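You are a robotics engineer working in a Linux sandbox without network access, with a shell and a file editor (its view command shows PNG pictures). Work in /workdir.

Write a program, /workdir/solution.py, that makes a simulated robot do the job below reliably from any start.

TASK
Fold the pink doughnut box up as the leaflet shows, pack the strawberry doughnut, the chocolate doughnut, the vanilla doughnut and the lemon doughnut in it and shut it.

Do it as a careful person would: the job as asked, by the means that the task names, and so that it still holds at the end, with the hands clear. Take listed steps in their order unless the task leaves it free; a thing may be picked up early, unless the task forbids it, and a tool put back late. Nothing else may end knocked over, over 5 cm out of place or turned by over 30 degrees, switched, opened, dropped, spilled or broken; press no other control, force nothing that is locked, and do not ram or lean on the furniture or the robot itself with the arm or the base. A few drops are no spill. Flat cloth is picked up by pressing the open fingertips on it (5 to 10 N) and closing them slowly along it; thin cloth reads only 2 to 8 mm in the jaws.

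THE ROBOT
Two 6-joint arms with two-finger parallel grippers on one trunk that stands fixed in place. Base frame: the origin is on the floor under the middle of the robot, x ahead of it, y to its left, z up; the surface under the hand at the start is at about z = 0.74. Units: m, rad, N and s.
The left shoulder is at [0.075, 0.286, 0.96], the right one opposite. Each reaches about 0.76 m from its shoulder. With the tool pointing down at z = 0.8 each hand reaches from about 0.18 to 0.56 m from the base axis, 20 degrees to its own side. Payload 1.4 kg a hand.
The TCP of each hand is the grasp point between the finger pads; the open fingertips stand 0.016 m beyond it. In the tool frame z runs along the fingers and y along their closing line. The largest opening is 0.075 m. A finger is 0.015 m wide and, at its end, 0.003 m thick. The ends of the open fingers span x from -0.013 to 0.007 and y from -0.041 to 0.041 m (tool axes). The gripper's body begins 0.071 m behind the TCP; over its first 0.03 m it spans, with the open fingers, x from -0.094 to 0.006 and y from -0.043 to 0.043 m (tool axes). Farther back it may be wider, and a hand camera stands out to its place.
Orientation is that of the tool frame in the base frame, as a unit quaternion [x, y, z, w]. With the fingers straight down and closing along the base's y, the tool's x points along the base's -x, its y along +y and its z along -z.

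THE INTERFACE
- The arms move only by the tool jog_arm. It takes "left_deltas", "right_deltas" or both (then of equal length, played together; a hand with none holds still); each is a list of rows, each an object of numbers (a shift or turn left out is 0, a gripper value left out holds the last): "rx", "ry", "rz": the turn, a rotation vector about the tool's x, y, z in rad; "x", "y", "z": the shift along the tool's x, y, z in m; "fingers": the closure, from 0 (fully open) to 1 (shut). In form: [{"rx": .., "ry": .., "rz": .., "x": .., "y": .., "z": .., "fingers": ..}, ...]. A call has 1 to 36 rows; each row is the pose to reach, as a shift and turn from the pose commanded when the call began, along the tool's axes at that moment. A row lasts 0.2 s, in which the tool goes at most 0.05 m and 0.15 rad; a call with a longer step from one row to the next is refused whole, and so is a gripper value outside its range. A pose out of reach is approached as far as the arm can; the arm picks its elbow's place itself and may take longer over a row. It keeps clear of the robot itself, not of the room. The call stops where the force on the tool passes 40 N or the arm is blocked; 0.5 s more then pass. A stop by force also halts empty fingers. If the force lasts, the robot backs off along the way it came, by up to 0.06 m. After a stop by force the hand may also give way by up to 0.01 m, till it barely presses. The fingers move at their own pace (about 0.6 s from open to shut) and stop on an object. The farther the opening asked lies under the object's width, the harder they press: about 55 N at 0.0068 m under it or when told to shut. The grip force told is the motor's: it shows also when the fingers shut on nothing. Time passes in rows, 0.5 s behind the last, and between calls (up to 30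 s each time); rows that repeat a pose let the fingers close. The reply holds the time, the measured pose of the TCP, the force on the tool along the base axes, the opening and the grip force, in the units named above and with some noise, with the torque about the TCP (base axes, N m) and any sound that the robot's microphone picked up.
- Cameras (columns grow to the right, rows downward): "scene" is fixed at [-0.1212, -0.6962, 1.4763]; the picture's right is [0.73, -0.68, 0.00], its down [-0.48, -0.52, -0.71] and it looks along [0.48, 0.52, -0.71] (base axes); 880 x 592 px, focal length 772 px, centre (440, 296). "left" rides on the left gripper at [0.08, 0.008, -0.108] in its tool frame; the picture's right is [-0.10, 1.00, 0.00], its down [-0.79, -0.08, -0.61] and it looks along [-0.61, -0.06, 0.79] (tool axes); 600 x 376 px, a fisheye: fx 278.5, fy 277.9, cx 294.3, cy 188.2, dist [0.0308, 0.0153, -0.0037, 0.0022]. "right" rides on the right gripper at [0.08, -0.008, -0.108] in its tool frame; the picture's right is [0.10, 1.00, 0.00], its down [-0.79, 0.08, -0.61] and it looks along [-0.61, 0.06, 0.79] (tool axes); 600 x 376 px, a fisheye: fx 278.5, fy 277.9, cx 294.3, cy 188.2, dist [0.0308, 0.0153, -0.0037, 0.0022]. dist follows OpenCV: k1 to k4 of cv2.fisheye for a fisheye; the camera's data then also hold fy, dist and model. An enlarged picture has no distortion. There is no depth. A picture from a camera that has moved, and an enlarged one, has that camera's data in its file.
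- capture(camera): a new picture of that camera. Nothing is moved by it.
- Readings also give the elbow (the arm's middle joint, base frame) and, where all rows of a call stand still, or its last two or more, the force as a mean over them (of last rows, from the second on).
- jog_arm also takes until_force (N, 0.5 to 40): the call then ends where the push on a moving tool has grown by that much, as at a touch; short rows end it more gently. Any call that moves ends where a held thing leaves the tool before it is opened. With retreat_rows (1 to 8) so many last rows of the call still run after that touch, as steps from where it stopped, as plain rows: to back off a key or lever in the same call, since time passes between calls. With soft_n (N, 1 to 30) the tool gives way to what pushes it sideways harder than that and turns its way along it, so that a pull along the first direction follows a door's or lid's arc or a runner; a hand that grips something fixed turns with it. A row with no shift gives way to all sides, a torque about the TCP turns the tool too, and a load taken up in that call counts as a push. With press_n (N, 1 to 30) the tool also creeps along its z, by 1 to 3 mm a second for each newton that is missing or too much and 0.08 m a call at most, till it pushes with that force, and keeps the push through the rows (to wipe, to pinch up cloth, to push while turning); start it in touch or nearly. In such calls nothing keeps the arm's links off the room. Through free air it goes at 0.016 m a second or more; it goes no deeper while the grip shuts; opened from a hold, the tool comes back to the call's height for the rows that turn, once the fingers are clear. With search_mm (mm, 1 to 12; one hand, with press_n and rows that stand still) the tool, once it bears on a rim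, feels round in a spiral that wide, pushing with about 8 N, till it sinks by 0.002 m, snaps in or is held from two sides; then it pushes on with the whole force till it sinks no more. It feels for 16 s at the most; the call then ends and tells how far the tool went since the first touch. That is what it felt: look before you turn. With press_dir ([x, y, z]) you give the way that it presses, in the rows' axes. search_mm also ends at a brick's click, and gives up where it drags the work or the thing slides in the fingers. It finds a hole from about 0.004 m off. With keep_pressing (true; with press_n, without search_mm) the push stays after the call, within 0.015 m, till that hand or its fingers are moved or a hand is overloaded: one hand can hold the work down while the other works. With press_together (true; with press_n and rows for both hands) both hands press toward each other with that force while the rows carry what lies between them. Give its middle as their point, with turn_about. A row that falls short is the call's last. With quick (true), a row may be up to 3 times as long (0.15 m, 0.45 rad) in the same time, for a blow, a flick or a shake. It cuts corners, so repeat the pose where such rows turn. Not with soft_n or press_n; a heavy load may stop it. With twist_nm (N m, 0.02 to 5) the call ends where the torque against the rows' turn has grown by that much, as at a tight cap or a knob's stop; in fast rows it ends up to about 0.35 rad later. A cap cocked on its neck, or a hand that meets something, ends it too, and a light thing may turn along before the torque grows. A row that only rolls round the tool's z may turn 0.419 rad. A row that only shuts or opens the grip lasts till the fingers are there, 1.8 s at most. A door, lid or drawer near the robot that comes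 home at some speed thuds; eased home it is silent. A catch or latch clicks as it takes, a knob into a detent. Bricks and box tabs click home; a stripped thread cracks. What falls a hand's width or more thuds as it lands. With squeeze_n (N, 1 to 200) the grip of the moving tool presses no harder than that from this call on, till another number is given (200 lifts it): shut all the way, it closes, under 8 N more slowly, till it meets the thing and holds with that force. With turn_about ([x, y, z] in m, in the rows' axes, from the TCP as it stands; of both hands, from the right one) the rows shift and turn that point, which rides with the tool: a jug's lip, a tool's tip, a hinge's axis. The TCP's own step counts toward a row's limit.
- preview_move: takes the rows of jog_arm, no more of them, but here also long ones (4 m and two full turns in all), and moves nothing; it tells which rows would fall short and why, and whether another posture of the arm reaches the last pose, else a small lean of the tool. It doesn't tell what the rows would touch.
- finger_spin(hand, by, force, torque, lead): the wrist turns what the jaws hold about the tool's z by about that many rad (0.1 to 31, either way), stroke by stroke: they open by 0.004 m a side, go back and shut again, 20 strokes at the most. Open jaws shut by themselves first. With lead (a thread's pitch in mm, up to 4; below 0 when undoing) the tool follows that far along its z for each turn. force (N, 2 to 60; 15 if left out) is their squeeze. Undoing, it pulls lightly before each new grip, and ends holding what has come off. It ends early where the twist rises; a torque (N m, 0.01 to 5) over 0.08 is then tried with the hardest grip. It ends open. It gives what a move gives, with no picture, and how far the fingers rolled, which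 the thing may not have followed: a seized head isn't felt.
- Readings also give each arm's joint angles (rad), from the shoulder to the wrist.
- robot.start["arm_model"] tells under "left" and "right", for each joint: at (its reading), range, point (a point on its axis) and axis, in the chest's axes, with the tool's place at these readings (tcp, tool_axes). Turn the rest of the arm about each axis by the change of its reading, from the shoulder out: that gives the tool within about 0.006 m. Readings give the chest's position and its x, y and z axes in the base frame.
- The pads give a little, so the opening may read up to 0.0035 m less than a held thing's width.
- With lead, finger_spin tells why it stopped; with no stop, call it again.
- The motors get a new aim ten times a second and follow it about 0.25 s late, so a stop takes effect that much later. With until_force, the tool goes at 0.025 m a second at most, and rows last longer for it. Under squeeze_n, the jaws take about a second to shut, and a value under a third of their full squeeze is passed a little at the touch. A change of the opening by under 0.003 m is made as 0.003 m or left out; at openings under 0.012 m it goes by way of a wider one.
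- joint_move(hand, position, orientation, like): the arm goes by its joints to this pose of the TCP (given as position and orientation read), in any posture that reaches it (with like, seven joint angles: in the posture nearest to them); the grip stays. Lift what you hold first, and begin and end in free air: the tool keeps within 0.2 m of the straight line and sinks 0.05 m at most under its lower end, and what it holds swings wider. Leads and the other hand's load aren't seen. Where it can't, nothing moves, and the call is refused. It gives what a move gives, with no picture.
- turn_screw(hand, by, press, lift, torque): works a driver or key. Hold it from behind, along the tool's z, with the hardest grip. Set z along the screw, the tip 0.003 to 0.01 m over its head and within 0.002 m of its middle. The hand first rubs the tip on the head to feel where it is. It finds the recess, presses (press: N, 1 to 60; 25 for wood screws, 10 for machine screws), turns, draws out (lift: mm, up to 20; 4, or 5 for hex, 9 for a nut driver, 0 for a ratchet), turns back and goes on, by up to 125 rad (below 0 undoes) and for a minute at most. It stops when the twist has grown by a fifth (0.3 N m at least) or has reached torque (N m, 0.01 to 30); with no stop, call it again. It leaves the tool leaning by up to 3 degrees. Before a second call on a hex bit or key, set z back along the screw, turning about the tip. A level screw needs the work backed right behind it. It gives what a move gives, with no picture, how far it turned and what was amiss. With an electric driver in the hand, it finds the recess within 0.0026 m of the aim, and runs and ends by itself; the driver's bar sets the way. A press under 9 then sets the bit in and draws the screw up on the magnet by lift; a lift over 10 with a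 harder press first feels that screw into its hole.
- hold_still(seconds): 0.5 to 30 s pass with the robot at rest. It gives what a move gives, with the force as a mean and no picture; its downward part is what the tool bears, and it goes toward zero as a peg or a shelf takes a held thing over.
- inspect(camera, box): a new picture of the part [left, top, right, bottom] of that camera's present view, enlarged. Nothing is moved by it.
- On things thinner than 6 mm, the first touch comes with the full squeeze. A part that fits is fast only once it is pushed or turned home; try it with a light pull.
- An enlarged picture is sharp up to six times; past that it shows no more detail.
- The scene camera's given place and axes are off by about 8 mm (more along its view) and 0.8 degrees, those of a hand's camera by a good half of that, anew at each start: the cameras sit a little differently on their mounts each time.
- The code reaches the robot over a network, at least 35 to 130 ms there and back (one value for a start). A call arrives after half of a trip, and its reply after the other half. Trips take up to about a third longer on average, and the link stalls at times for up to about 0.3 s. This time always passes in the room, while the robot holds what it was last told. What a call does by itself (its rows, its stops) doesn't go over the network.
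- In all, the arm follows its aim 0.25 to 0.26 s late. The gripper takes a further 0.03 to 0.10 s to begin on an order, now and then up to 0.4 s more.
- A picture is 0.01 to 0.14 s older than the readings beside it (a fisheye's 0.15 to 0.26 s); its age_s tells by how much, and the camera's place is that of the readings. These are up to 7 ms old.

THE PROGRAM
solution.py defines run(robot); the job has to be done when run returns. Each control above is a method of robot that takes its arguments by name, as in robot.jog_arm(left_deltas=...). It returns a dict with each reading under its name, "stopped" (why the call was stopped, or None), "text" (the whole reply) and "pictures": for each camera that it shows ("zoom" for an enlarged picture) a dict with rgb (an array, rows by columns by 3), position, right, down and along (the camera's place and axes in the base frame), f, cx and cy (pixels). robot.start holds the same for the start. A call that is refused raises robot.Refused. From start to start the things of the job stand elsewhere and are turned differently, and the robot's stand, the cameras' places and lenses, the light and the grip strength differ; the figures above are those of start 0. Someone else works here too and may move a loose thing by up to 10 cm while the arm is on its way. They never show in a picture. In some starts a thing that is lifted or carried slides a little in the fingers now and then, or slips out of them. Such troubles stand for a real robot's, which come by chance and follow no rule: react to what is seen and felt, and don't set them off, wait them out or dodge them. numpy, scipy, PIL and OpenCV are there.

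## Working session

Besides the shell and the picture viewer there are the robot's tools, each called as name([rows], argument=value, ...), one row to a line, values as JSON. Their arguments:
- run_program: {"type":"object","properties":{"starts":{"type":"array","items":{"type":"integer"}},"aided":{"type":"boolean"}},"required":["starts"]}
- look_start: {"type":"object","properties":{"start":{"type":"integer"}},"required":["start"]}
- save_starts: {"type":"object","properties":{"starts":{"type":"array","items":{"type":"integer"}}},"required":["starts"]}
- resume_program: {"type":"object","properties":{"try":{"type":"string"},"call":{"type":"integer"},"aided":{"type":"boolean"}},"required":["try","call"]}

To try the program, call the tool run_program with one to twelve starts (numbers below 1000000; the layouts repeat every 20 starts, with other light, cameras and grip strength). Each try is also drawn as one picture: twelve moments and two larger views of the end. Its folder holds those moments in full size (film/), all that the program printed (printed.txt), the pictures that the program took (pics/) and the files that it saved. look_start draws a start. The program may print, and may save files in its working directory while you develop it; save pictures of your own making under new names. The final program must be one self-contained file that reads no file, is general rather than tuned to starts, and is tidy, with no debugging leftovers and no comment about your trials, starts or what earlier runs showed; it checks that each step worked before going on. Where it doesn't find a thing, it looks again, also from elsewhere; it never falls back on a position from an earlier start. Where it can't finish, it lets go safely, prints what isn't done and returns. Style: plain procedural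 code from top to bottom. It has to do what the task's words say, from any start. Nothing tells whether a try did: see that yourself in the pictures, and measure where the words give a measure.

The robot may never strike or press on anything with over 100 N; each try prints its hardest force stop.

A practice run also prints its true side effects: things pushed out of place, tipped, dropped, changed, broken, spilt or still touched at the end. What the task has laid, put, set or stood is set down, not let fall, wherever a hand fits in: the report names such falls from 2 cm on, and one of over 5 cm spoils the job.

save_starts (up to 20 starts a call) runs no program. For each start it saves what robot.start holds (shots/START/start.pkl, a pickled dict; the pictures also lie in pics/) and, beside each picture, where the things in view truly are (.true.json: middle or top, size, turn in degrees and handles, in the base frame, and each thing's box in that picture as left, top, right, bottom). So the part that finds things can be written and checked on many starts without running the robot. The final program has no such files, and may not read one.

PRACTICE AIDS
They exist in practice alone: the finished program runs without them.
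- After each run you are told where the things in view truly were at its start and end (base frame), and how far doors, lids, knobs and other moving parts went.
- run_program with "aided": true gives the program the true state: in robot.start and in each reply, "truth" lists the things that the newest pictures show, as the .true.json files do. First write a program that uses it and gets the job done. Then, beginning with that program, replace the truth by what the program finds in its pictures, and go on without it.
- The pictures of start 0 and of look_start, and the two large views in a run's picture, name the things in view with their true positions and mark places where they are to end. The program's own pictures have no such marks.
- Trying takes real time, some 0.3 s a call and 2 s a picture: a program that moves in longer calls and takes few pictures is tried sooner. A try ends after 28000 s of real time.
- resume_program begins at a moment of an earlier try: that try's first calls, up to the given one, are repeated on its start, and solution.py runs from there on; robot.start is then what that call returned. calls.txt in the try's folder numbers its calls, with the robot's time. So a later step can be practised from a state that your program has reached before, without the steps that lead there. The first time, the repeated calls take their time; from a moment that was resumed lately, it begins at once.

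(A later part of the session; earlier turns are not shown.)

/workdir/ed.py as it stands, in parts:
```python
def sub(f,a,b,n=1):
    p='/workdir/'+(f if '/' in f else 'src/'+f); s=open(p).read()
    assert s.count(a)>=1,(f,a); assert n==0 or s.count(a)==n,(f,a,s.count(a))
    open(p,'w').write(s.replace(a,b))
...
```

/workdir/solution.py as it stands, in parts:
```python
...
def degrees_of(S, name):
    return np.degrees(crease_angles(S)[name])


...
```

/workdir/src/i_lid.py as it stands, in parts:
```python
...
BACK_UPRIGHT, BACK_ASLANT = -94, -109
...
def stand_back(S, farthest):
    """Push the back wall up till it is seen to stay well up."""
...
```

```bash
cd /workdir; cp final_103.py solution.py; cut -c1-190 runs/103_start121/printed.txt | sed -n '1,45p'; echo ...; grep -n "STEP 5" runs/103_start121/printed.txt | cut -c1-20; awk '/STEP 4/{f=1} f{print} /STEP 7/{exit}' runs/103_start121/printed.txt | cut -c1-190
```

```text
7 cal right 0 {0.075} near 1.00  [ 358.9 -263.1] 3.3 ([0.357, -0.261], 3.0)
12 cal right 1 {0.075} near 0.99  [ 358.8 -263.2] 3.3 ([0.357, -0.261], 3.0)
17 cal right 3 {0.075, 0.0} near 1.00  [ 358.7 -263.3] 3.3 ([0.357, -0.261], 3.0)
17 STEP 0 True [0.0, 0.0, 0.0, 0.0, -0.0, '?', -0.0, 0.0, '?', 0.0, 0.0, 0.0, '?', '?'] [-1.7  2.3] 0
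22 hover near 0.92  [ 357.7 -263.4] 3.2 ([0.357, -0.261], 3.0)
29 shut w 44.9 11.5 [23.1 -0.1 -0.2] [-2.8, 0.2, 16.7] 0.1 [0.3 2.4] -0
31 turned 44 w 42.8 0.1 [19.4 -0.7 19.2] [-0.5, 0.3, 9.1] 5.1 [0.3 2.4] -0
36 held w 42.8 0.1 [19.4 -0.7 19.3] [-0.7, 1.3, 9.5] 5.1 [0.3 2.4] -0
40 hover near 0.92  [ 358.  -263.5] 3.3 ([0.357, -0.261], 3.0)
46 shut w 44.9 14.5 [22.9  0.5 -0.1] [-3.9, -1.2, 18.0] 5.4 [-0.   2.5] -0
49 turned 44 w 42.8 10.3 [18.9  0.7 20.4] [-0.4, -0.1, 10.2] 50.8 [-0.   2.5] -0
53 held w 42.8 10.9 [18.9  0.8 20.4] [-0.2, -0.4, 10.1] 50.8 [-0.   2.5] -0
58 hover near 0.85  [ 358.9 -264. ] 3.2 ([0.358, -0.261], 3.0)
64 shut w 42.2 8.6 [20.3 -0.1  0.7] [-2.5, 0.7, 19.9] 26.9 [-0.9  3. ] -0
66 turned 44 w 40.5 2.0 [15.6  0.4 18.6] [-0.8, 0.4, 10.1] 71.4 [-0.9  3. ] -0
71 held w 40.5 1.7 [16.2  0.7 19.4] [-1.1, 0.2, 10.2] 71.6 [-0.9  3. ] -0
75 hover near 0.87  [ 359.1 -263.5] 3.3 ([0.358, -0.261], 3.0)
TEXT ["rightm can: row 3 (row 3: the arm would meet the robot's body; short by 0.011 m and 0.087 rad)"]
Move cut short at 76 s: right hand out of reach, approached as far as the arm can: row 3 (row 3: the arm would meet the robot's body; short by 0.011 m and 0.087 rad)
76 clamped w 36.7 0.0 [28.5  0.2 47. ] [2.7, 0.5, 0.0] 39.3 [-1.1  2.5] -0
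81 hover near 0.88  [ 359.2 -263.9] 3.2 ([0.358, -0.261], 3.0)
TEXT ["rightm can: row 3 (row 3: the arm would meet the robot's body; short by 0.012 m and 0.087 rad)"]
Move cut short at 82 s: right hand out of reach, approached as far as the arm can: row 3 (row 3: the arm would meet the robot's body; short by 0.012 m and 0.087 rad)
82 clamped w 36.7 0.0 [28.6  0.5 47.1] [2.5, 0.9, 0.1] 39.3 [-1.2  2.9] -0
87 hover near 0.87  [ 358.9 -263.7] 3.3 ([0.358, -0.261], 3.0)
TEXT ["rightm can: row 3 (row 3: the arm would meet the robot's body; short by 0.011 m and 0.087 rad)"]
Move cut short at 89 s: right hand out of reach, approached as far as the arm can: row 3 (row 3: the arm would meet the robot's body; short by 0.011 m and 0.087 rad)
89 clamped w 36.7 0.0 [29.4  0.5 46.7] [2.1, 1.3, 0.6] 39.3 [-0.9  2.7] -0
93 hover near 0.88  [ 359.1 -263.7] 3.3 ([0.358, -0.261], 3.0)
TEXT ["rightm can: row 3 (row 3: the arm would meet the robot's body; short by 0.011 m and 0.07 rad)"]
Move cut short at 95 s: right hand out of reach, approached as far as the arm can: row 3 (row 3: the arm would meet the robot's body; short by 0.011 m and 0.07 rad)
95 clamped w 36.7 0.2 [29.8  0.2 47.2] [1.8, 2.1, 0.1] 39.3 [-1.1  2.7] -0
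99 hover near 0.88  [ 359.  -263.9] 3.3 ([0.358, -0.261], 3.0)
TEXT ["rightm can: row 3 (row 3: the arm would meet the robot's body; short by 0.01 m and 0.07 rad)"]
Move cut short at 101 s: right hand out of reach, approached as far as the arm can: row 3 (row 3: the arm would meet the robot's body; short by 0.01 m and 0.07 rad)
101 clamped w 36.7 0.2 [28.8  0.8 46.2] [2.9, 1.1, -0.1] 39.3 [-1.   2.9] -0
105 hover near 0.88  [ 359.1 -263.5] 3.3 ([0.358, -0.261], 3.0)
TEXT ["rightm can: row 3 (row 3: the arm would meet the robot's body; short by 0.011 m and 0.087 rad)"]
Move cut short at 107 s: right hand out of reach, approached as far as the arm can: row 3 (row 3: the arm would meet the robot's body; short by 0.011 m and 0.087 rad)
107 clamped w 36.7 0.0 [28.5 -0.1 45.5] [2.4, 1.5, -0.3] 39.3 [-1.1  2.5] -0
112 hover near 1.00  [ 360.3 -263.5] 3.4 ([0.358, -0.261], 3.0)
119 shut w 44.9 14.1 [21.3 -0.4 -2.2] [6.5, -1.3, 27.1] 0.0 [-3.3  1.5] -0
Move cut short at 121 s: stopped in row 7 (right hand): the force on the tool passed its limit at 40 N (the readings are from after the stop); the commanded pose is now the measured one
126 hover near 1.00  [ 358.3 -264.3] 3.5 ([0.356, -0.262], 4.0)
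134 shut w 44.9 13.0 [20.5 -0.  -3.7] [1.1, 0.4, 26.0] 4.9 [-3.3  2.3] 1
...
176:725 STEP 5 True 
566 STEP 4 True [88.9, 88.9, '?', '?', 89.9, 89.9, 90.5, 81.3, 99.3, '?', '?', 0.3, '?', 1.1] [-1.3  2.8] 0
far wing [0.348, -0.136, 0.004] (-1, 0, 0) 0.06931763428809315 116.67128784228588
571 far wing lid near 0.98 78/80 96/98 inner 102/99 top 78/81 far wing 0/0 [ 347.9 -135.4] 0.3 ([0.347, -0.133], 0.0)
575 gripped w 2.0 54.5 [ 27.3 -55.3  -1.4] [0.5, 0.2, 0.3] -0.0 [-0.9  2.4] -0
587 rolled w 2.0 55.3 [-12.2 -56.6  24.8] [3.8, 1.1, -0.7] 115.4 [-0.9  1.4] -0
596 lid back far wing near 0.97 92/97 44/49 inner 102/99 top 78/81 lid 32/33 [ 349.1 -136.5] 0.2 ([0.347, -0.134], 0.0)
far wing [0.349, -0.136, 0.003] (1, 42, -15) 91.90441202525199 156.0
CLEARANCE -4 [62, 0]
602 far wing lid near 0.97 92/97 44/49 inner 102/99 top 78/81 far wing 67/67 [ 348.5 -136.3] 0.3 ([0.347, -0.134], 0.0)
CLEARANCE 2 [62, 0]
607 gripped w 2.0 54.6 [  1.6 -54.7  30.6] [4.1, 0.4, 1.5] 90.2 [0.5 1.3] 1
616 rolled w 2.0 55.4 [-27.7 -54.3 -28.3] [2.8, -0.2, 0.0] 152.0 [ 1.5 -1.7] 2
CLEARANCE 1 [62, 0]
626 lid back far wing near 0.99 97/98 47/48 inner 102/100 top 78/81 lid 31/32 [ 350.7 -139.2] 1.0 ([0.349, -0.138], 1.0)
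near wing [0.37, -0.139, 0.17] (1, 20, 0) -0.03205515667298682 125.99786298955513
633 lid back  near 0.97 79/83 top 78/81 lid 31/32 [ 364.  -139.5] 7.9 ([0.363, -0.137], 8.0)
636 near wing lid near 0.97 79/83 top 78/81 near wing 0/0 [ 364.2 -139.4] 8.0 ([0.363, -0.137], 8.0)
640 gripped w 2.0 54.7 [31.4 59.1  0.3] [-1.0, -1.1, 1.7] -0.0 [-1.2  2.4] -0
652 rolled w 2.0 54.4 [-18.3  58.2  24.3] [-3.3, 0.2, -1.0] 124.6 [-0.2  1.4] -0
661 lid back near wing near 0.96 148/158 105/106 top 78/81 near wing 69/70 [ 373.  -140.5] 11.5 ([0.371, -0.139], 12.0)
near wing [0.345, -0.141, 0.0] (-1, 20, 0) 68.82642848285631 153.0
670 lid back  near 0.96 146/151 top 77/80 [ 345.2 -134.1] -1.8 ([0.343, -0.132], -2.0)
676 near wing lid near 0.96 146/151 top 77/80 near wing 70/70 [ 343.2 -132.5] -1.6 ([0.343, -0.132], -2.0)
681 gripped w 2.0 54.8 [10.3 57.9 25. ] [0.4, 0.5, 2.2] 68.9 [-0.2  0.5] -0
690 rolled w 2.0 55.2 [-25.3  58.5  12.2] [-3.1, 0.5, -0.8] 151.7 [-0.2 -0.5] -0
700 lid back near wing near 0.98 102/104 61/61 top 77/80 near wing 90/89 [ 343.3 -134.3] -2.2 ([0.342, -0.133], -2.0)
flap [0.343, -0.134, -0.038] (1, 15, np.float64(-39.90942592498722)) -5.61778514789791 132.15881432347348
703 flap lid near 0.98 102/104 61/61 top 77/80 flap -5/-4 lid 32/33 [ 344.1 -134.8] -1.9 ([0.342, -0.133], -2.0)
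708 gripped w 2.0 55.5 [11.7  7.5 -2.3] [1.5, -2.2, 1.8] -5.3 [-2.1  1.8] -0
718 rolled w 2.0 55.5 [ -51.7    7.  -108.3] [-0.7, -2.6, 1.2] 124.4 [-2.1  0.8] -0
725 lid back flap near lid 0.97 180/181 44/44 top 77/80 [ 342.6 -136.6] -2.2 ([0.341, -0.135], -2.0)
725 STEP 5 True [88.8, 88.8, 89.7, 89.5, 89.9, 89.9, 90.5, 80.2, 100.3, '?', '?', '?', '?', '?'] [-1.6  1.6] 0
736 lid back  near 0.98 186/186  [ 344.9 -136.4] -1.7 ([0.343, -0.135], -2.0)
741 behind near 0.98 186/186  [ 344.8 -137.3] -1.8 ([0.343, -0.135], -2.0)
752 under [90.0, 43.9, 43.7, '?'] [-0.8  2.3] 0
[   2.  -130.2   21.6]
754 level [90.5, 45.2, 42.6, '?'] [-0.8  2.3] 0
[   1.5 -130.1   22. ]
764 up [90.5, 73.5, 38.4, '?'] [-0.8  2.3] 0
[   0.8 -110.8   34.7] [-0.4  3.  -0.3]
769 rest [90.4, '?', 33.8, 72.3] [-0.8  3.3] 0
774 lid back back near lid 0.98 238/239 267/269  [ 345.5 -136.6] -1.3 ([0.344, -0.134], -1.0)
782 behind near lid 0.98 238/239 267/269  [ 345.  -135.7] -1.1 ([0.344, -0.134], -1.0)
792 under [90.2, 46.3, 41.8, '?'] [-1.   1.7] 1
[   1.6 -129.2   20.1]
795 level [90.5, 48.1, 40.3, '?'] [-1.   1.7] 0
[   1.4 -128.9   20.7]
805 up [90.5, 79.4, 36.6, '?'] [-1.   1.7] 0
[   1.5 -108.    34.2] [-1.6  1.8  2. ]
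810 rest [90.5, '?', 34.8, 72.2] [-1.   1.7] 0
814 lid back back near 0.98 235/236 268/269  [ 345.3 -136.3] -1.3 ([0.344, -0.134], -1.0)
817 STEP 6 True [88.8, 88.8, '?', '?', 89.6, 89.6, 89.5, 77.8, 101.2, '?', '?', 89.3, '?', 72.2] [-1.3  3.3] 0
827 survey back lid far wing near 0.94 lid 34/34 [ 345.4 -136.7] -1.2 ([0.344, -0.133], -1.0)
survey [] [[453.0, 133.0], [369.0, 46.0], [456.0, 48.0], [368.0, 133.0]]
plan 0 [453.1 133. ] 0.0115 left [ 26. 157. 124.]
841 gripped w 44.9 1.8 tip [-0.   0.4  8.4] vani [-1.5  4.8 14. ] 2
845 over box near 0.93  [ 343.6 -136.2] -1.2 ([0.344, -0.133], -1.0)
849 down w 44.9 2.2 tip [ 2.9 -8.3  7.3] vani [ 2.8 -3.6 15. ] 1
852 left w 60.9 0.1 tip [ 3.1 -4.7 65.5] vani [ 4.2 -2.2 13. ] 1
856 survey back lid far wing near 0.94 lid 34/34 back 32/31 [ 344.8 -136. ] -1.1 ([0.344, -0.133], -1.0)
survey [[378.0, -181.0]] [[369.0, 45.0], [367.0, 132.0], [456.0, 47.0]]
plan 1 [367.5 132. ] 0.0066 left [ 20. 151. 147.]
870 gripped w 47.6 2.0 tip [-1.3  1.   6.9] stra [-1.3  1.8 15. ] 2
874 over box near 0.93  [ 342.3 -136.3] -1.2 ([0.344, -0.133], -1.0)
878 down w 47.6 2.2 tip [ 5.6 -3.2  7.2] stra [ 5.8 -2.6 16. ] 2
881 left w 60.5 0.1 tip [ 4.7 -1.7 66.4] stra [ 5.2 -2.7 14. ] 2
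884 survey back lid far wing near 0.94 lid 34/34 [ 345.5 -136.2] -1.2 ([0.344, -0.133], -1.0)
survey [[379.0, -181.0], [301.0, -179.0]] [[369.0, 46.0], [456.0, 48.0]]
plan 2 [455.9  48.2] 0.0097 left [ 10. 148.  99.]
894 left w 74.5 0.1 tip [ 0.5  0.2 65.5] lemo [-15.   64.1  15. ] 2
897 survey back lid far wing near 0.95 lid 33/34 [ 344.5 -137.1] -1.2 ([0.344, -0.133], -1.0)
survey [[378.0, -182.0], [300.0, -180.0]] [[369.0, 46.0], [437.0, 111.0]]
plan 2 [436.6 110.6] 0.0096 left [ 10. 153.  99.]
910 gripped w 47.9 1.7 tip [-1.7  1.2  6.6] lemo [-0.4  4.6 15. ] 2
915 over box near 0.98  [ 343.6 -136.6] -1.2 ([0.344, -0.133], -1.0)
918 down w 47.9 2.4 tip [ 0.5 -3.9  5.2] lemo [ 0.7 -2.8 14. ] 2
922 left w 61.2 0.0 tip [ 0.8 -2.3 67.9] lemo [ 1.3 -2.  14. ] 2
926 survey back lid far wing near 0.94 lid 33/34 [ 344.5 -136.4] -1.1 ([0.344, -0.133], -1.0)
survey [[378.0, -181.0], [301.0, -179.0], [382.0, -106.0]] [[369.0, 45.0]]
plan 3 [369.1  45.4] 0.0114 left [  0. 141. 181.]
939 gripped w 47.3 1.8 tip [-2.3  3.4  5.1] choc [ 1.5  2.8 15. ] 1
943 over box near 0.90  [ 343.9 -136.3] -1.0 ([0.344, -0.133], -1.0)
947 down w 47.3 2.0 tip [-0.7  0.5  5.4] choc [ 3.6  2.8 15. ] 1
950 left w 61.5 0.1 tip [ 1.3 -1.1 69.6] choc [ 4.9  2.8 14. ] 2
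953 survey back lid far wing near 0.95 lid 34/34 [ 344.6 -136.4] -1.0 ([0.344, -0.133], -1.0)
survey [[378.0, -181.0], [303.0, -106.0], [301.0, -179.0], [382.0, -106.0]] []
956 STEP 7 True ['?', '?', 89.7, 89.4, '?', '?', 89.5, 77.8, '?', 31.3, 34.5, 89.3, 89.1, 72.2] [-0.6  3.4] 0
```

```bash
cd /workdir && ls -la solution.py final_103.py && cmp solution.py final_103.py && grep -n "BACK_UPRIGHT\|BACK_ASLANT" src/*.py && sed -n '/^def raise_back/,/^def /p' src/i_lid.py | head -90
```

```text
-rw-r--r-- 1 agent agent 100793 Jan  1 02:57 final_103.py
-rw-r--r-- 1 agent agent 100793 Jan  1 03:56 solution.py
src/i_lid.py:12:BACK_UPRIGHT, BACK_ASLANT = -94, -109
src/i_lid.py:110:    expect_crease(S, "back", np.interp(farthest, (BACK_ASLANT, BACK_UPRIGHT), (36, 44)), 8)
src/i_lid.py:230:    return grip_front(S) and stand_back(S, BACK_UPRIGHT)
src/i_lid.py:259:    if degrees_of(S, "back") < 31 and not stand_back(S, BACK_ASLANT):
def raise_back(S, farthest):
    """Get the right hand under the lid and the back wall, tipping the box if that lies flat, and push the wall up."""
    def poses(stations):
        return [behind_box(S, min(y, farthest), z) for y, z in stations]

    way, tilts = way_under_lid(S), np.array([0, 0, 2, 4, 6, 8]) * (degrees_of(S, "back") < 12)
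    if not travel(S, "right", behind_box(S, way[0, 0], max(way[0, 1], 35)), 0.0, height=lid_top(S) + 0.04):
        return
    box_may_have_moved(S, 0.003)
    fit_box(S, "right", take(S, "right"), 8)
    compare(S, 'behind')  #dev
    tip_box(S, tilts, 12)
    under = (glide(S, "right", behind_box(S, *way[0]), rest=0) and follow(S, "right", poses(halved(way)), rest=0)
             and lead(S, "right", poses(BACK_SWEEP[:3]), 0.0, most=6))
    angles(S, 'under', ('front', 'back', 'lid', 'flap')); print(tip(S, 'right'))  #dev
    tip_box(S, np.r_[tilts[-2:0:-1], -3], 20)
    if under:
        angles(S, 'level', ('front', 'back', 'lid', 'flap')); print(tip(S, 'right'))  #dev
        lead(S, "right", poses(BACK_SWEEP[[3, 4, 5, 6, 7, 7]]), 0.0, most=11)
        wait(S, CREASE_TIME)
        angles(S, 'up', ('front', 'back', 'lid', 'flap')); print(tip(S, 'right'), S['push']['right']); snap(S, (0, -0.15, 0.03), 0.22)  #dev
        follow(S, "right", poses(halved(LID_LEAVE)))
    else:
        _, y, z = 1000 * tip_of(inverse(box_frame(S)) @ true_tool(S, "right"))
        follow(S, "right", poses(np.linspace((y, z + 10), (-390, max(z, 60)), 10)))
    tip_box(S, [-2], 10)
    angles(S, 'rest', ('front', 'back', 'lid', 'flap'))  #dev
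    expect_crease(S, "back", np.interp(farthest, (BACK_ASLANT, BACK_UPRIGHT), (36, 44)), 8)
    expect_crease(S, "lid", 32, 8)


def lid_top(S):
```

```bash
cd /workdir && cat src/i_lid.py | head -220
```

```text
# ---------------------------------------------------------------- the back wall, the lid's wings and its flap

# The right fingertips' y and z in mm: under the flap and up with the lid, down behind it, and up with the back wall.
LID_SWEEP = np.array([(-382, 16), (-348, 16), (-347, 32), (-343, 55), (-330, 95), (-305, 140), (-265, 178), (-215, 195),
                      (-195, 145), (-180, 85), (-165, 32), (-156, 13), (-144, 10)], float)
BACK_SWEEP = np.array([(-134, 10), (-130, 15), (-128, 22), (-123, 29), (-116, 33), (-107, 35), (-99, 35),
                       (-94, 35)], float)
LID_LEAVE = np.array([(-94, 35), (-115, 32), (-160, 30), (-220, 50), (-285, 80)], float)
# Where the push on the back wall ends: upright, or so early that folded wings keep clear of the left wrist.
BACK_UPRIGHT, BACK_ASLANT = -94, -109
# Grips on a wing: the camera's side, the hand's slant, and the angle at which the inner finger meets the lid.
WING_GRIPS = ((1, 15, 125), (1, 20, 135), (1, 30, 148), (1, 42, 156), (-1, 0, 125), (-1, 12, 146), (-1, 20, 153),
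              (-1, 28, 156))


def behind_box(S, y, z):
    """The shut right hand behind the box (in mm); far back it leans toward the near side as well, to spare its reach.
    Close to the box it turns its broad side up, as a ramp that keeps the lid's edge away from the wrist."""
    aside, lean = np.interp(y, (-300, -200), (0.75, 0.15)), np.interp(z, (40, 150), (47, 30))
    roll = np.interp(y, (-300, -200), (0, 0.75))
    T = tool_pose((0, y / 1000, z / 1000), leaning(lean, (-aside, -1)), (-1, aside, 0))
    return box_frame(S) @ swing(tip_of(T), T[:3, 2], -roll) @ T


def grip_front(S):
    """Take the front wall, over which the left hand stands astride, as upright as that arm's reach allows."""
    B = box_frame(S)
    grips = [B @ tool_pose((-0.012, 0.093, 0.006 + lean / 8000), leaning(lean, (-1, 0)), (-1, 0, 0))
             for lean in (0, 8, 16, 24)]
    T = next((T for T in grips if readings_for(S, "left", T)[0][2] > JOINT_LOW[2] + 0.35), grips[-1])
    for _ in range(3):
        poses = between(true_tool(S, "left"), shifted(T, 0.008 * UP), 8)
        follow(S, "left", poses, 0.026)
        settle(S, "left", poses[-1], 0.002, 2)
        if (follow(S, "left", between(poses[-1], T, 4) + [T] * 3, (0.026,) * 4 + (0.018, 0.012, 0.005),
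                   pushes=-np.outer((0, 0, 0, 0, 1, 2, 3), UP)) and 0.006 < S["width"]["left"] < 0.014):
            S["held"] = (B, T)
            box_may_have_moved(S, 0.004)
            print('grip', S['width']['left'], S['reply']['left_gripper_force'], tip(S, 'left')); angles(S)  #dev
            return True
        withdraw(S, "left", 0.026, 0.02)
    return False


def tip_box(S, degrees, down):
    """With the left hand on the front wall, tip the box's rear up by these angles; below zero it is pressed down."""
    B, T = S["held"]
    poses = [swing(apply(B, (0, 0.098, 0)), B[:3, 0], -np.radians(d)) @ T for d in degrees]
    return follow(S, "left", poses, pushes=[-down * UP] * len(poses), rest=2)


def shift_box(S, goal):
    """Slide the box, held by its front wall, to this place and turn."""
    motion, before = on_table(*goal) @ inverse(box_frame(S)), true_tool(S, "left")
    S["held"] = [motion @ F for F in S["held"]]
    poses = sliding(before, S["held"][1])
    follow(S, "left", poses, pushes=[-UP] * len(poses), rest=4)
    tip_box(S, (-1, -2), 10)
    note_box_moved(S, true_tool(S, "left") @ inverse(before))


def about_lid_crease(S, radius, directions):
    """Points (y, z) of the box at this distance from the lid's crease, in directions that rise from the back."""
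    crease = apply(panel_frames(crease_angles(S))["back"], PANELS["lid"]["point"])[1:]
    return crease + radius * np.c_[-np.cos(np.radians(directions)), np.sin(np.radians(directions))]


def lid_direction(S):
    return degrees_of(S, "back") + degrees_of(S, "lid")


def way_under_lid(S):
    """The right fingertips' way to the back wall, on which they lift the lid by its outer end."""
    if lid_direction(S) <= 25:
        return LID_SWEEP
    under, end = lid_direction(S) - 12, 0.185 + panel_length("flap") * np.cos(np.radians(degrees_of(S, "flap")))
    return np.r_[1000 * about_lid_crease(S, end + 0.03, [under]),
                 1000 * about_lid_crease(S, end - 0.028, np.linspace(under, max(under, 70), 4)), LID_SWEEP[-4:]]


def raise_back(S, farthest):
    """Get the right hand under the lid and the back wall, tipping the box if that lies flat, and push the wall up."""
    def poses(stations):
        return [behind_box(S, min(y, farthest), z) for y, z in stations]

    way, tilts = way_under_lid(S), np.array([0, 0, 2, 4, 6, 8]) * (degrees_of(S, "back") < 12)
    if not travel(S, "right", behind_box(S, way[0, 0], max(way[0, 1], 35)), 0.0, height=lid_top(S) + 0.04):
        return
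    box_may_have_moved(S, 0.003)
    fit_box(S, "right", take(S, "right"), 8)
    compare(S, 'behind')  #dev
    tip_box(S, tilts, 12)
    under = (glide(S, "right", behind_box(S, *way[0]), rest=0) and follow(S, "right", poses(halved(way)), rest=0)
             and lead(S, "right", poses(BACK_SWEEP[:3]), 0.0, most=6))
    angles(S, 'under', ('front', 'back', 'lid', 'flap')); print(tip(S, 'right'))  #dev
    tip_box(S, np.r_[tilts[-2:0:-1], -3], 20)
    if under:
        angles(S, 'level', ('front', 'back', 'lid', 'flap')); print(tip(S, 'right'))  #dev
        lead(S, "right", poses(BACK_SWEEP[[3, 4, 5, 6, 7, 7]]), 0.0, most=11)
        wait(S, CREASE_TIME)
        angles(S, 'up', ('front', 'back', 'lid', 'flap')); print(tip(S, 'right'), S['push']['right']); snap(S, (0, -0.15, 0.03), 0.22)  #dev
        follow(S, "right", poses(halved(LID_LEAVE)))
    else:
        _, y, z = 1000 * tip_of(inverse(box_frame(S)) @ true_tool(S, "right"))
        follow(S, "right", poses(np.linspace((y, z + 10), (-390, max(z, 60)), 10)))
    tip_box(S, [-2], 10)
    angles(S, 'rest', ('front', 'back', 'lid', 'flap'))  #dev
    expect_crease(S, "back", np.interp(farthest, (BACK_ASLANT, BACK_UPRIGHT), (36, 44)), 8)
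    expect_crease(S, "lid", 32, 8)


def lid_top(S):
    """How high over the table the fingertips pass clear of the lid and its flap."""
    F = panel_frames(crease_angles(S))
    return max(apply(F[name], (0, y, 0))[2] for name, y in (("lid", -0.327), ("flap", -0.366))) + 0.025


def view_lid(S, *panels):
    """Look at the raised lid from above the box."""
    for name, doubt in (("back", 8), ("lid", 8), ("flap", 4)):
        expect_crease(S, name, degrees_of(S, name), doubt)
    aside, height = 0.06 * ("far wing" in panels) - 0.04 * ("near wing" in panels), max(lid_top(S), 0.2)
    for x, y in ((-0.05, -0.08), (-0.08, -0.12), (-0.02, -0.06)):
        travel(S, "right", box_frame(S) @ tool_pose((x + aside, y, height), -UP, (-1, 0, 0)), 0.04, height)
        box_may_have_moved(S, 0.003)
        seen = look(S, "right", "lid", *panels)
        compare(S, 'lid back ' + ' '.join(panels))  #dev
        if seen:
            return True
    return False


def supposing(S, place=None, lean=0.0):
    """The estimate with the box elsewhere, or the lid leaning more; where that lies flat, the back wall gives."""
    other = {**S, "x": S["x"].copy()}
    if place is not None:
        other["x"][BOX_AT:BOX_AT + 3] = place
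    lid = degrees_of(S, "lid") + lean
    other["x"][CREASE_AT + CREASES.index("lid")] = np.radians(max(lid, 0.0))
    other["x"][CREASE_AT + CREASES.index("back")] += np.radians(min(lid, 0.0))
    return other


def lid_grip(S, name, side, slant, degrees):
    """Jaws on the faces of a wing or of the flap, from above; side is as for an ear, slant leans the hand's top."""
    F, a = crease_frame(S, name, degrees), np.radians(slant)
    if name == "flap":
        return F @ tool_pose((0.013, 0.01, 0), (-np.cos(a), np.sin(a), 0), (0, -1, 0), (-0.003, 0, TIP))
    up = 1 if name == "near wing" else -1
    return F @ tool_pose((0.03, up * 0.058, 0), (-np.sin(a), -up * np.cos(a), 0), (side, 0, 0), (-0.003, 0, TIP))


def roll_poses(S, name, side, slant, lean, turns):
    """The grips along a roll, in whose first part the lid's lean changes by so much."""
    shares = np.minimum(1.5 * (turns - turns[0]) / (turns[-1] - turns[0]), 1)
    return [lid_grip(supposing(S, lean=share * lean), name, side, slant, d) for share, d in zip(shares, turns)]


def plan_roll(S, name):
    """The way to turn a wing or the flap farthest: the box's place, the grip, the lid's lean and the angles."""
    now, (x, y, yaw), plans = degrees_of(S, name), S["x"][BOX_AT:BOX_AT + 3], []
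    places = [(x, y, yaw), (0.345, y, 0.0), (0.345, y, -0.17), (0.33, y, -0.3)]
    if name != "far wing":
        places += [(0.37, y, 0.17), (0.37, y, -0.17)]
    grips, leans = WING_GRIPS, (0, 15, -15, -30)
    if name == "flap":
        grips, leans = ((1, 15, 142), (1, 22, 128)), (-degrees_of(S, "lid") - 9,)
    for (moves, place), (side, slant, most), lean in product(enumerate(places), grips, leans):
        there = supposing(S, place)
        left = box_frame(there) @ inverse(box_frame(S)) @ true_tool(S, "left")

        def fit(T):
            return at_ease(S, "right", T) and arms_apart(left, T)

        starts = [d for d in now + np.arange(0, 31, 6) if fit(lid_grip(there, name, side, slant, d))]
        if starts and starts[0] + 20 < most:
            turns = np.linspace(starts[0], most, 16)
            fits = [fit(T) for T in roll_poses(there, name, side, slant, lean, turns)]
            count = (fits + [False]).index(False)
            last = turns[count - 1]
            worth = last if name == "flap" or last > 148 else 0.8 * min(last, 108) + 0.2 * last
            worth -= 0.3 * (starts[0] - now) + 4 * bool(moves) + 10 * abs(place[2]) + 2 * bool(lean)
            plans.append((worth, place, (name, side, slant, lean, turns), count))
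    return max(plans, key=lambda plan: plan[0])[1:] if plans else None


def roll_lid_part(S, name):
    """Take a wing or the flap by its faces, turn it far inward, let its crease set, and let go."""
    plan = plan_roll(S, name)
    if plan is None:
        return
    place, roll, count = plan
    side, slant, _, turns = roll[1:]
    print(name, np.round(place, 3).tolist(), roll[1:4], turns[0], turns[count - 1])  #dev
    if np.abs(place - S["x"][BOX_AT:BOX_AT + 3]).max() > 0.002:
        shift_box(S, place)
        view_lid(S)
    now = degrees_of(S, name)
    width = 0.04 + 0.0004 * (turns[0] - now)

    def open_grip(depth):
        T = lid_grip(S, name, side, slant, turns[0])
        middle = tip_of(lid_grip(S, name, side, slant, (now + turns[0]) / 2))
        return shifted(T, middle - tip_of(T) + depth * T[:3, 2])

    if not travel(S, "right", open_grip(-0.055), width, height=lid_top(S)):
        return
    box_may_have_moved(S, 0.002)
    fit_box(S, "right", take(S, "right"), 8)
    compare(S, name + ' lid')  #dev
    poses = roll_poses(S, *roll)[:count]
    if (glide(S, "right", open_grip(-0.035), rest=0) and glide(S, "right", open_grip(0), rest=1)
            and follow(S, "right", between(open_grip(0), poses[0], 4), np.linspace(width, PINCH, 5)[1:], rest=2)
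            and S["width"]["right"] > 0.0012):
        trace(S, 'gripped', name)  #dev
        rest = kept(turns[count - 1] - 4)
        if follow(S, "right", poses):
            wait(S, CREASE_TIME)
```

```bash
cd /workdir && sed -n 220,300p src/i_lid.py
```

```text
            wait(S, CREASE_TIME)
            S["rolled"] = turns[count - 1]
            trace(S, 'rolled', name); take(S, 'right')  #dev
            follow(S, "right", poses[min(np.searchsorted(turns, rest), count - 1):][::-1], rest=0)
        expect_crease(S, name, max(now, rest), 8)
    T = true_tool(S, "right")
    follow(S, "right", [T] * 2 + [T @ frame(p=(0, 0, -d)) for d in (0.01, 0.025, 0.045, 0.06)], (0.015, 0.036), rest=0)


def fold_back(S):
    return grip_front(S) and stand_back(S, BACK_UPRIGHT)


def stand_back(S, farthest):
    """Push the back wall up till it is seen to stay well up."""
    for attempt in range(3):
        raise_back(S, farthest + 3 * attempt)
        if view_lid(S, "back") and degrees_of(S, "back") > 30:
            return True
    return False


def fold_lid_parts(S):
    """Fold both wings square to the lid and the flap nearly so, while the left hand holds the front wall."""
    for name, degrees in (("far wing", 84), ("near wing", 84), ("flap", 70)):
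        S["rolled"] = 0
        for _ in range(5):
            roll_lid_part(S, name)
            if view_lid(S, name) and degrees_of(S, name) >= (min(degrees, 72) if S["rolled"] >= 148 else degrees):
                break
        else:
            return False
    return True


def ready_for_packing(S):
    """Set the box square, bring its back wall up again, and let go of it."""
    shift_box(S, (0.355, S["x"][BOX_AT + 1], 0.0))
    view_lid(S)
    if degrees_of(S, "back") < 31 and not stand_back(S, BACK_ASLANT):
        return False
    withdraw(S, "left", np.array([0.012, 0.02, 0.024, 0.024, 0.024]), 0.08)
    return True
```

```bash
cd /workdir && cat > a.py <<'EOF'
from ed import *
sub('i_lid.py', "BACK_UPRIGHT, BACK_ASLANT = -94, -109", "BACK_UPRIGHT, BACK_ASLANT = -94, -107")
sub('i_lid.py', """    if degrees_of(S, "back") < 31 and not stand_back(S, BACK_ASLANT):
        return False
""", """    if degrees_of(S, "back") < 31 and not stand_back(S, BACK_ASLANT) and degrees_of(S, "back") < 26:
        return False
""")
EOF
python3 a.py && dev/final.sh && cp solution.py final_104.py && diff final_103.py final_104.py; python3 -c "import ast;ast.parse(open('solution.py').read());print('ok')"
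```

```text
2165 solution.py
1547c1547
< BACK_UPRIGHT, BACK_ASLANT = -94, -109
---
> BACK_UPRIGHT, BACK_ASLANT = -94, -107
1783c1783
<     if degrees_of(S, "back") < 31 and not stand_back(S, BACK_ASLANT):
---
>     if degrees_of(S, "back") < 31 and not stand_back(S, BACK_ASLANT) and degrees_of(S, "back") < 26:
ok
```

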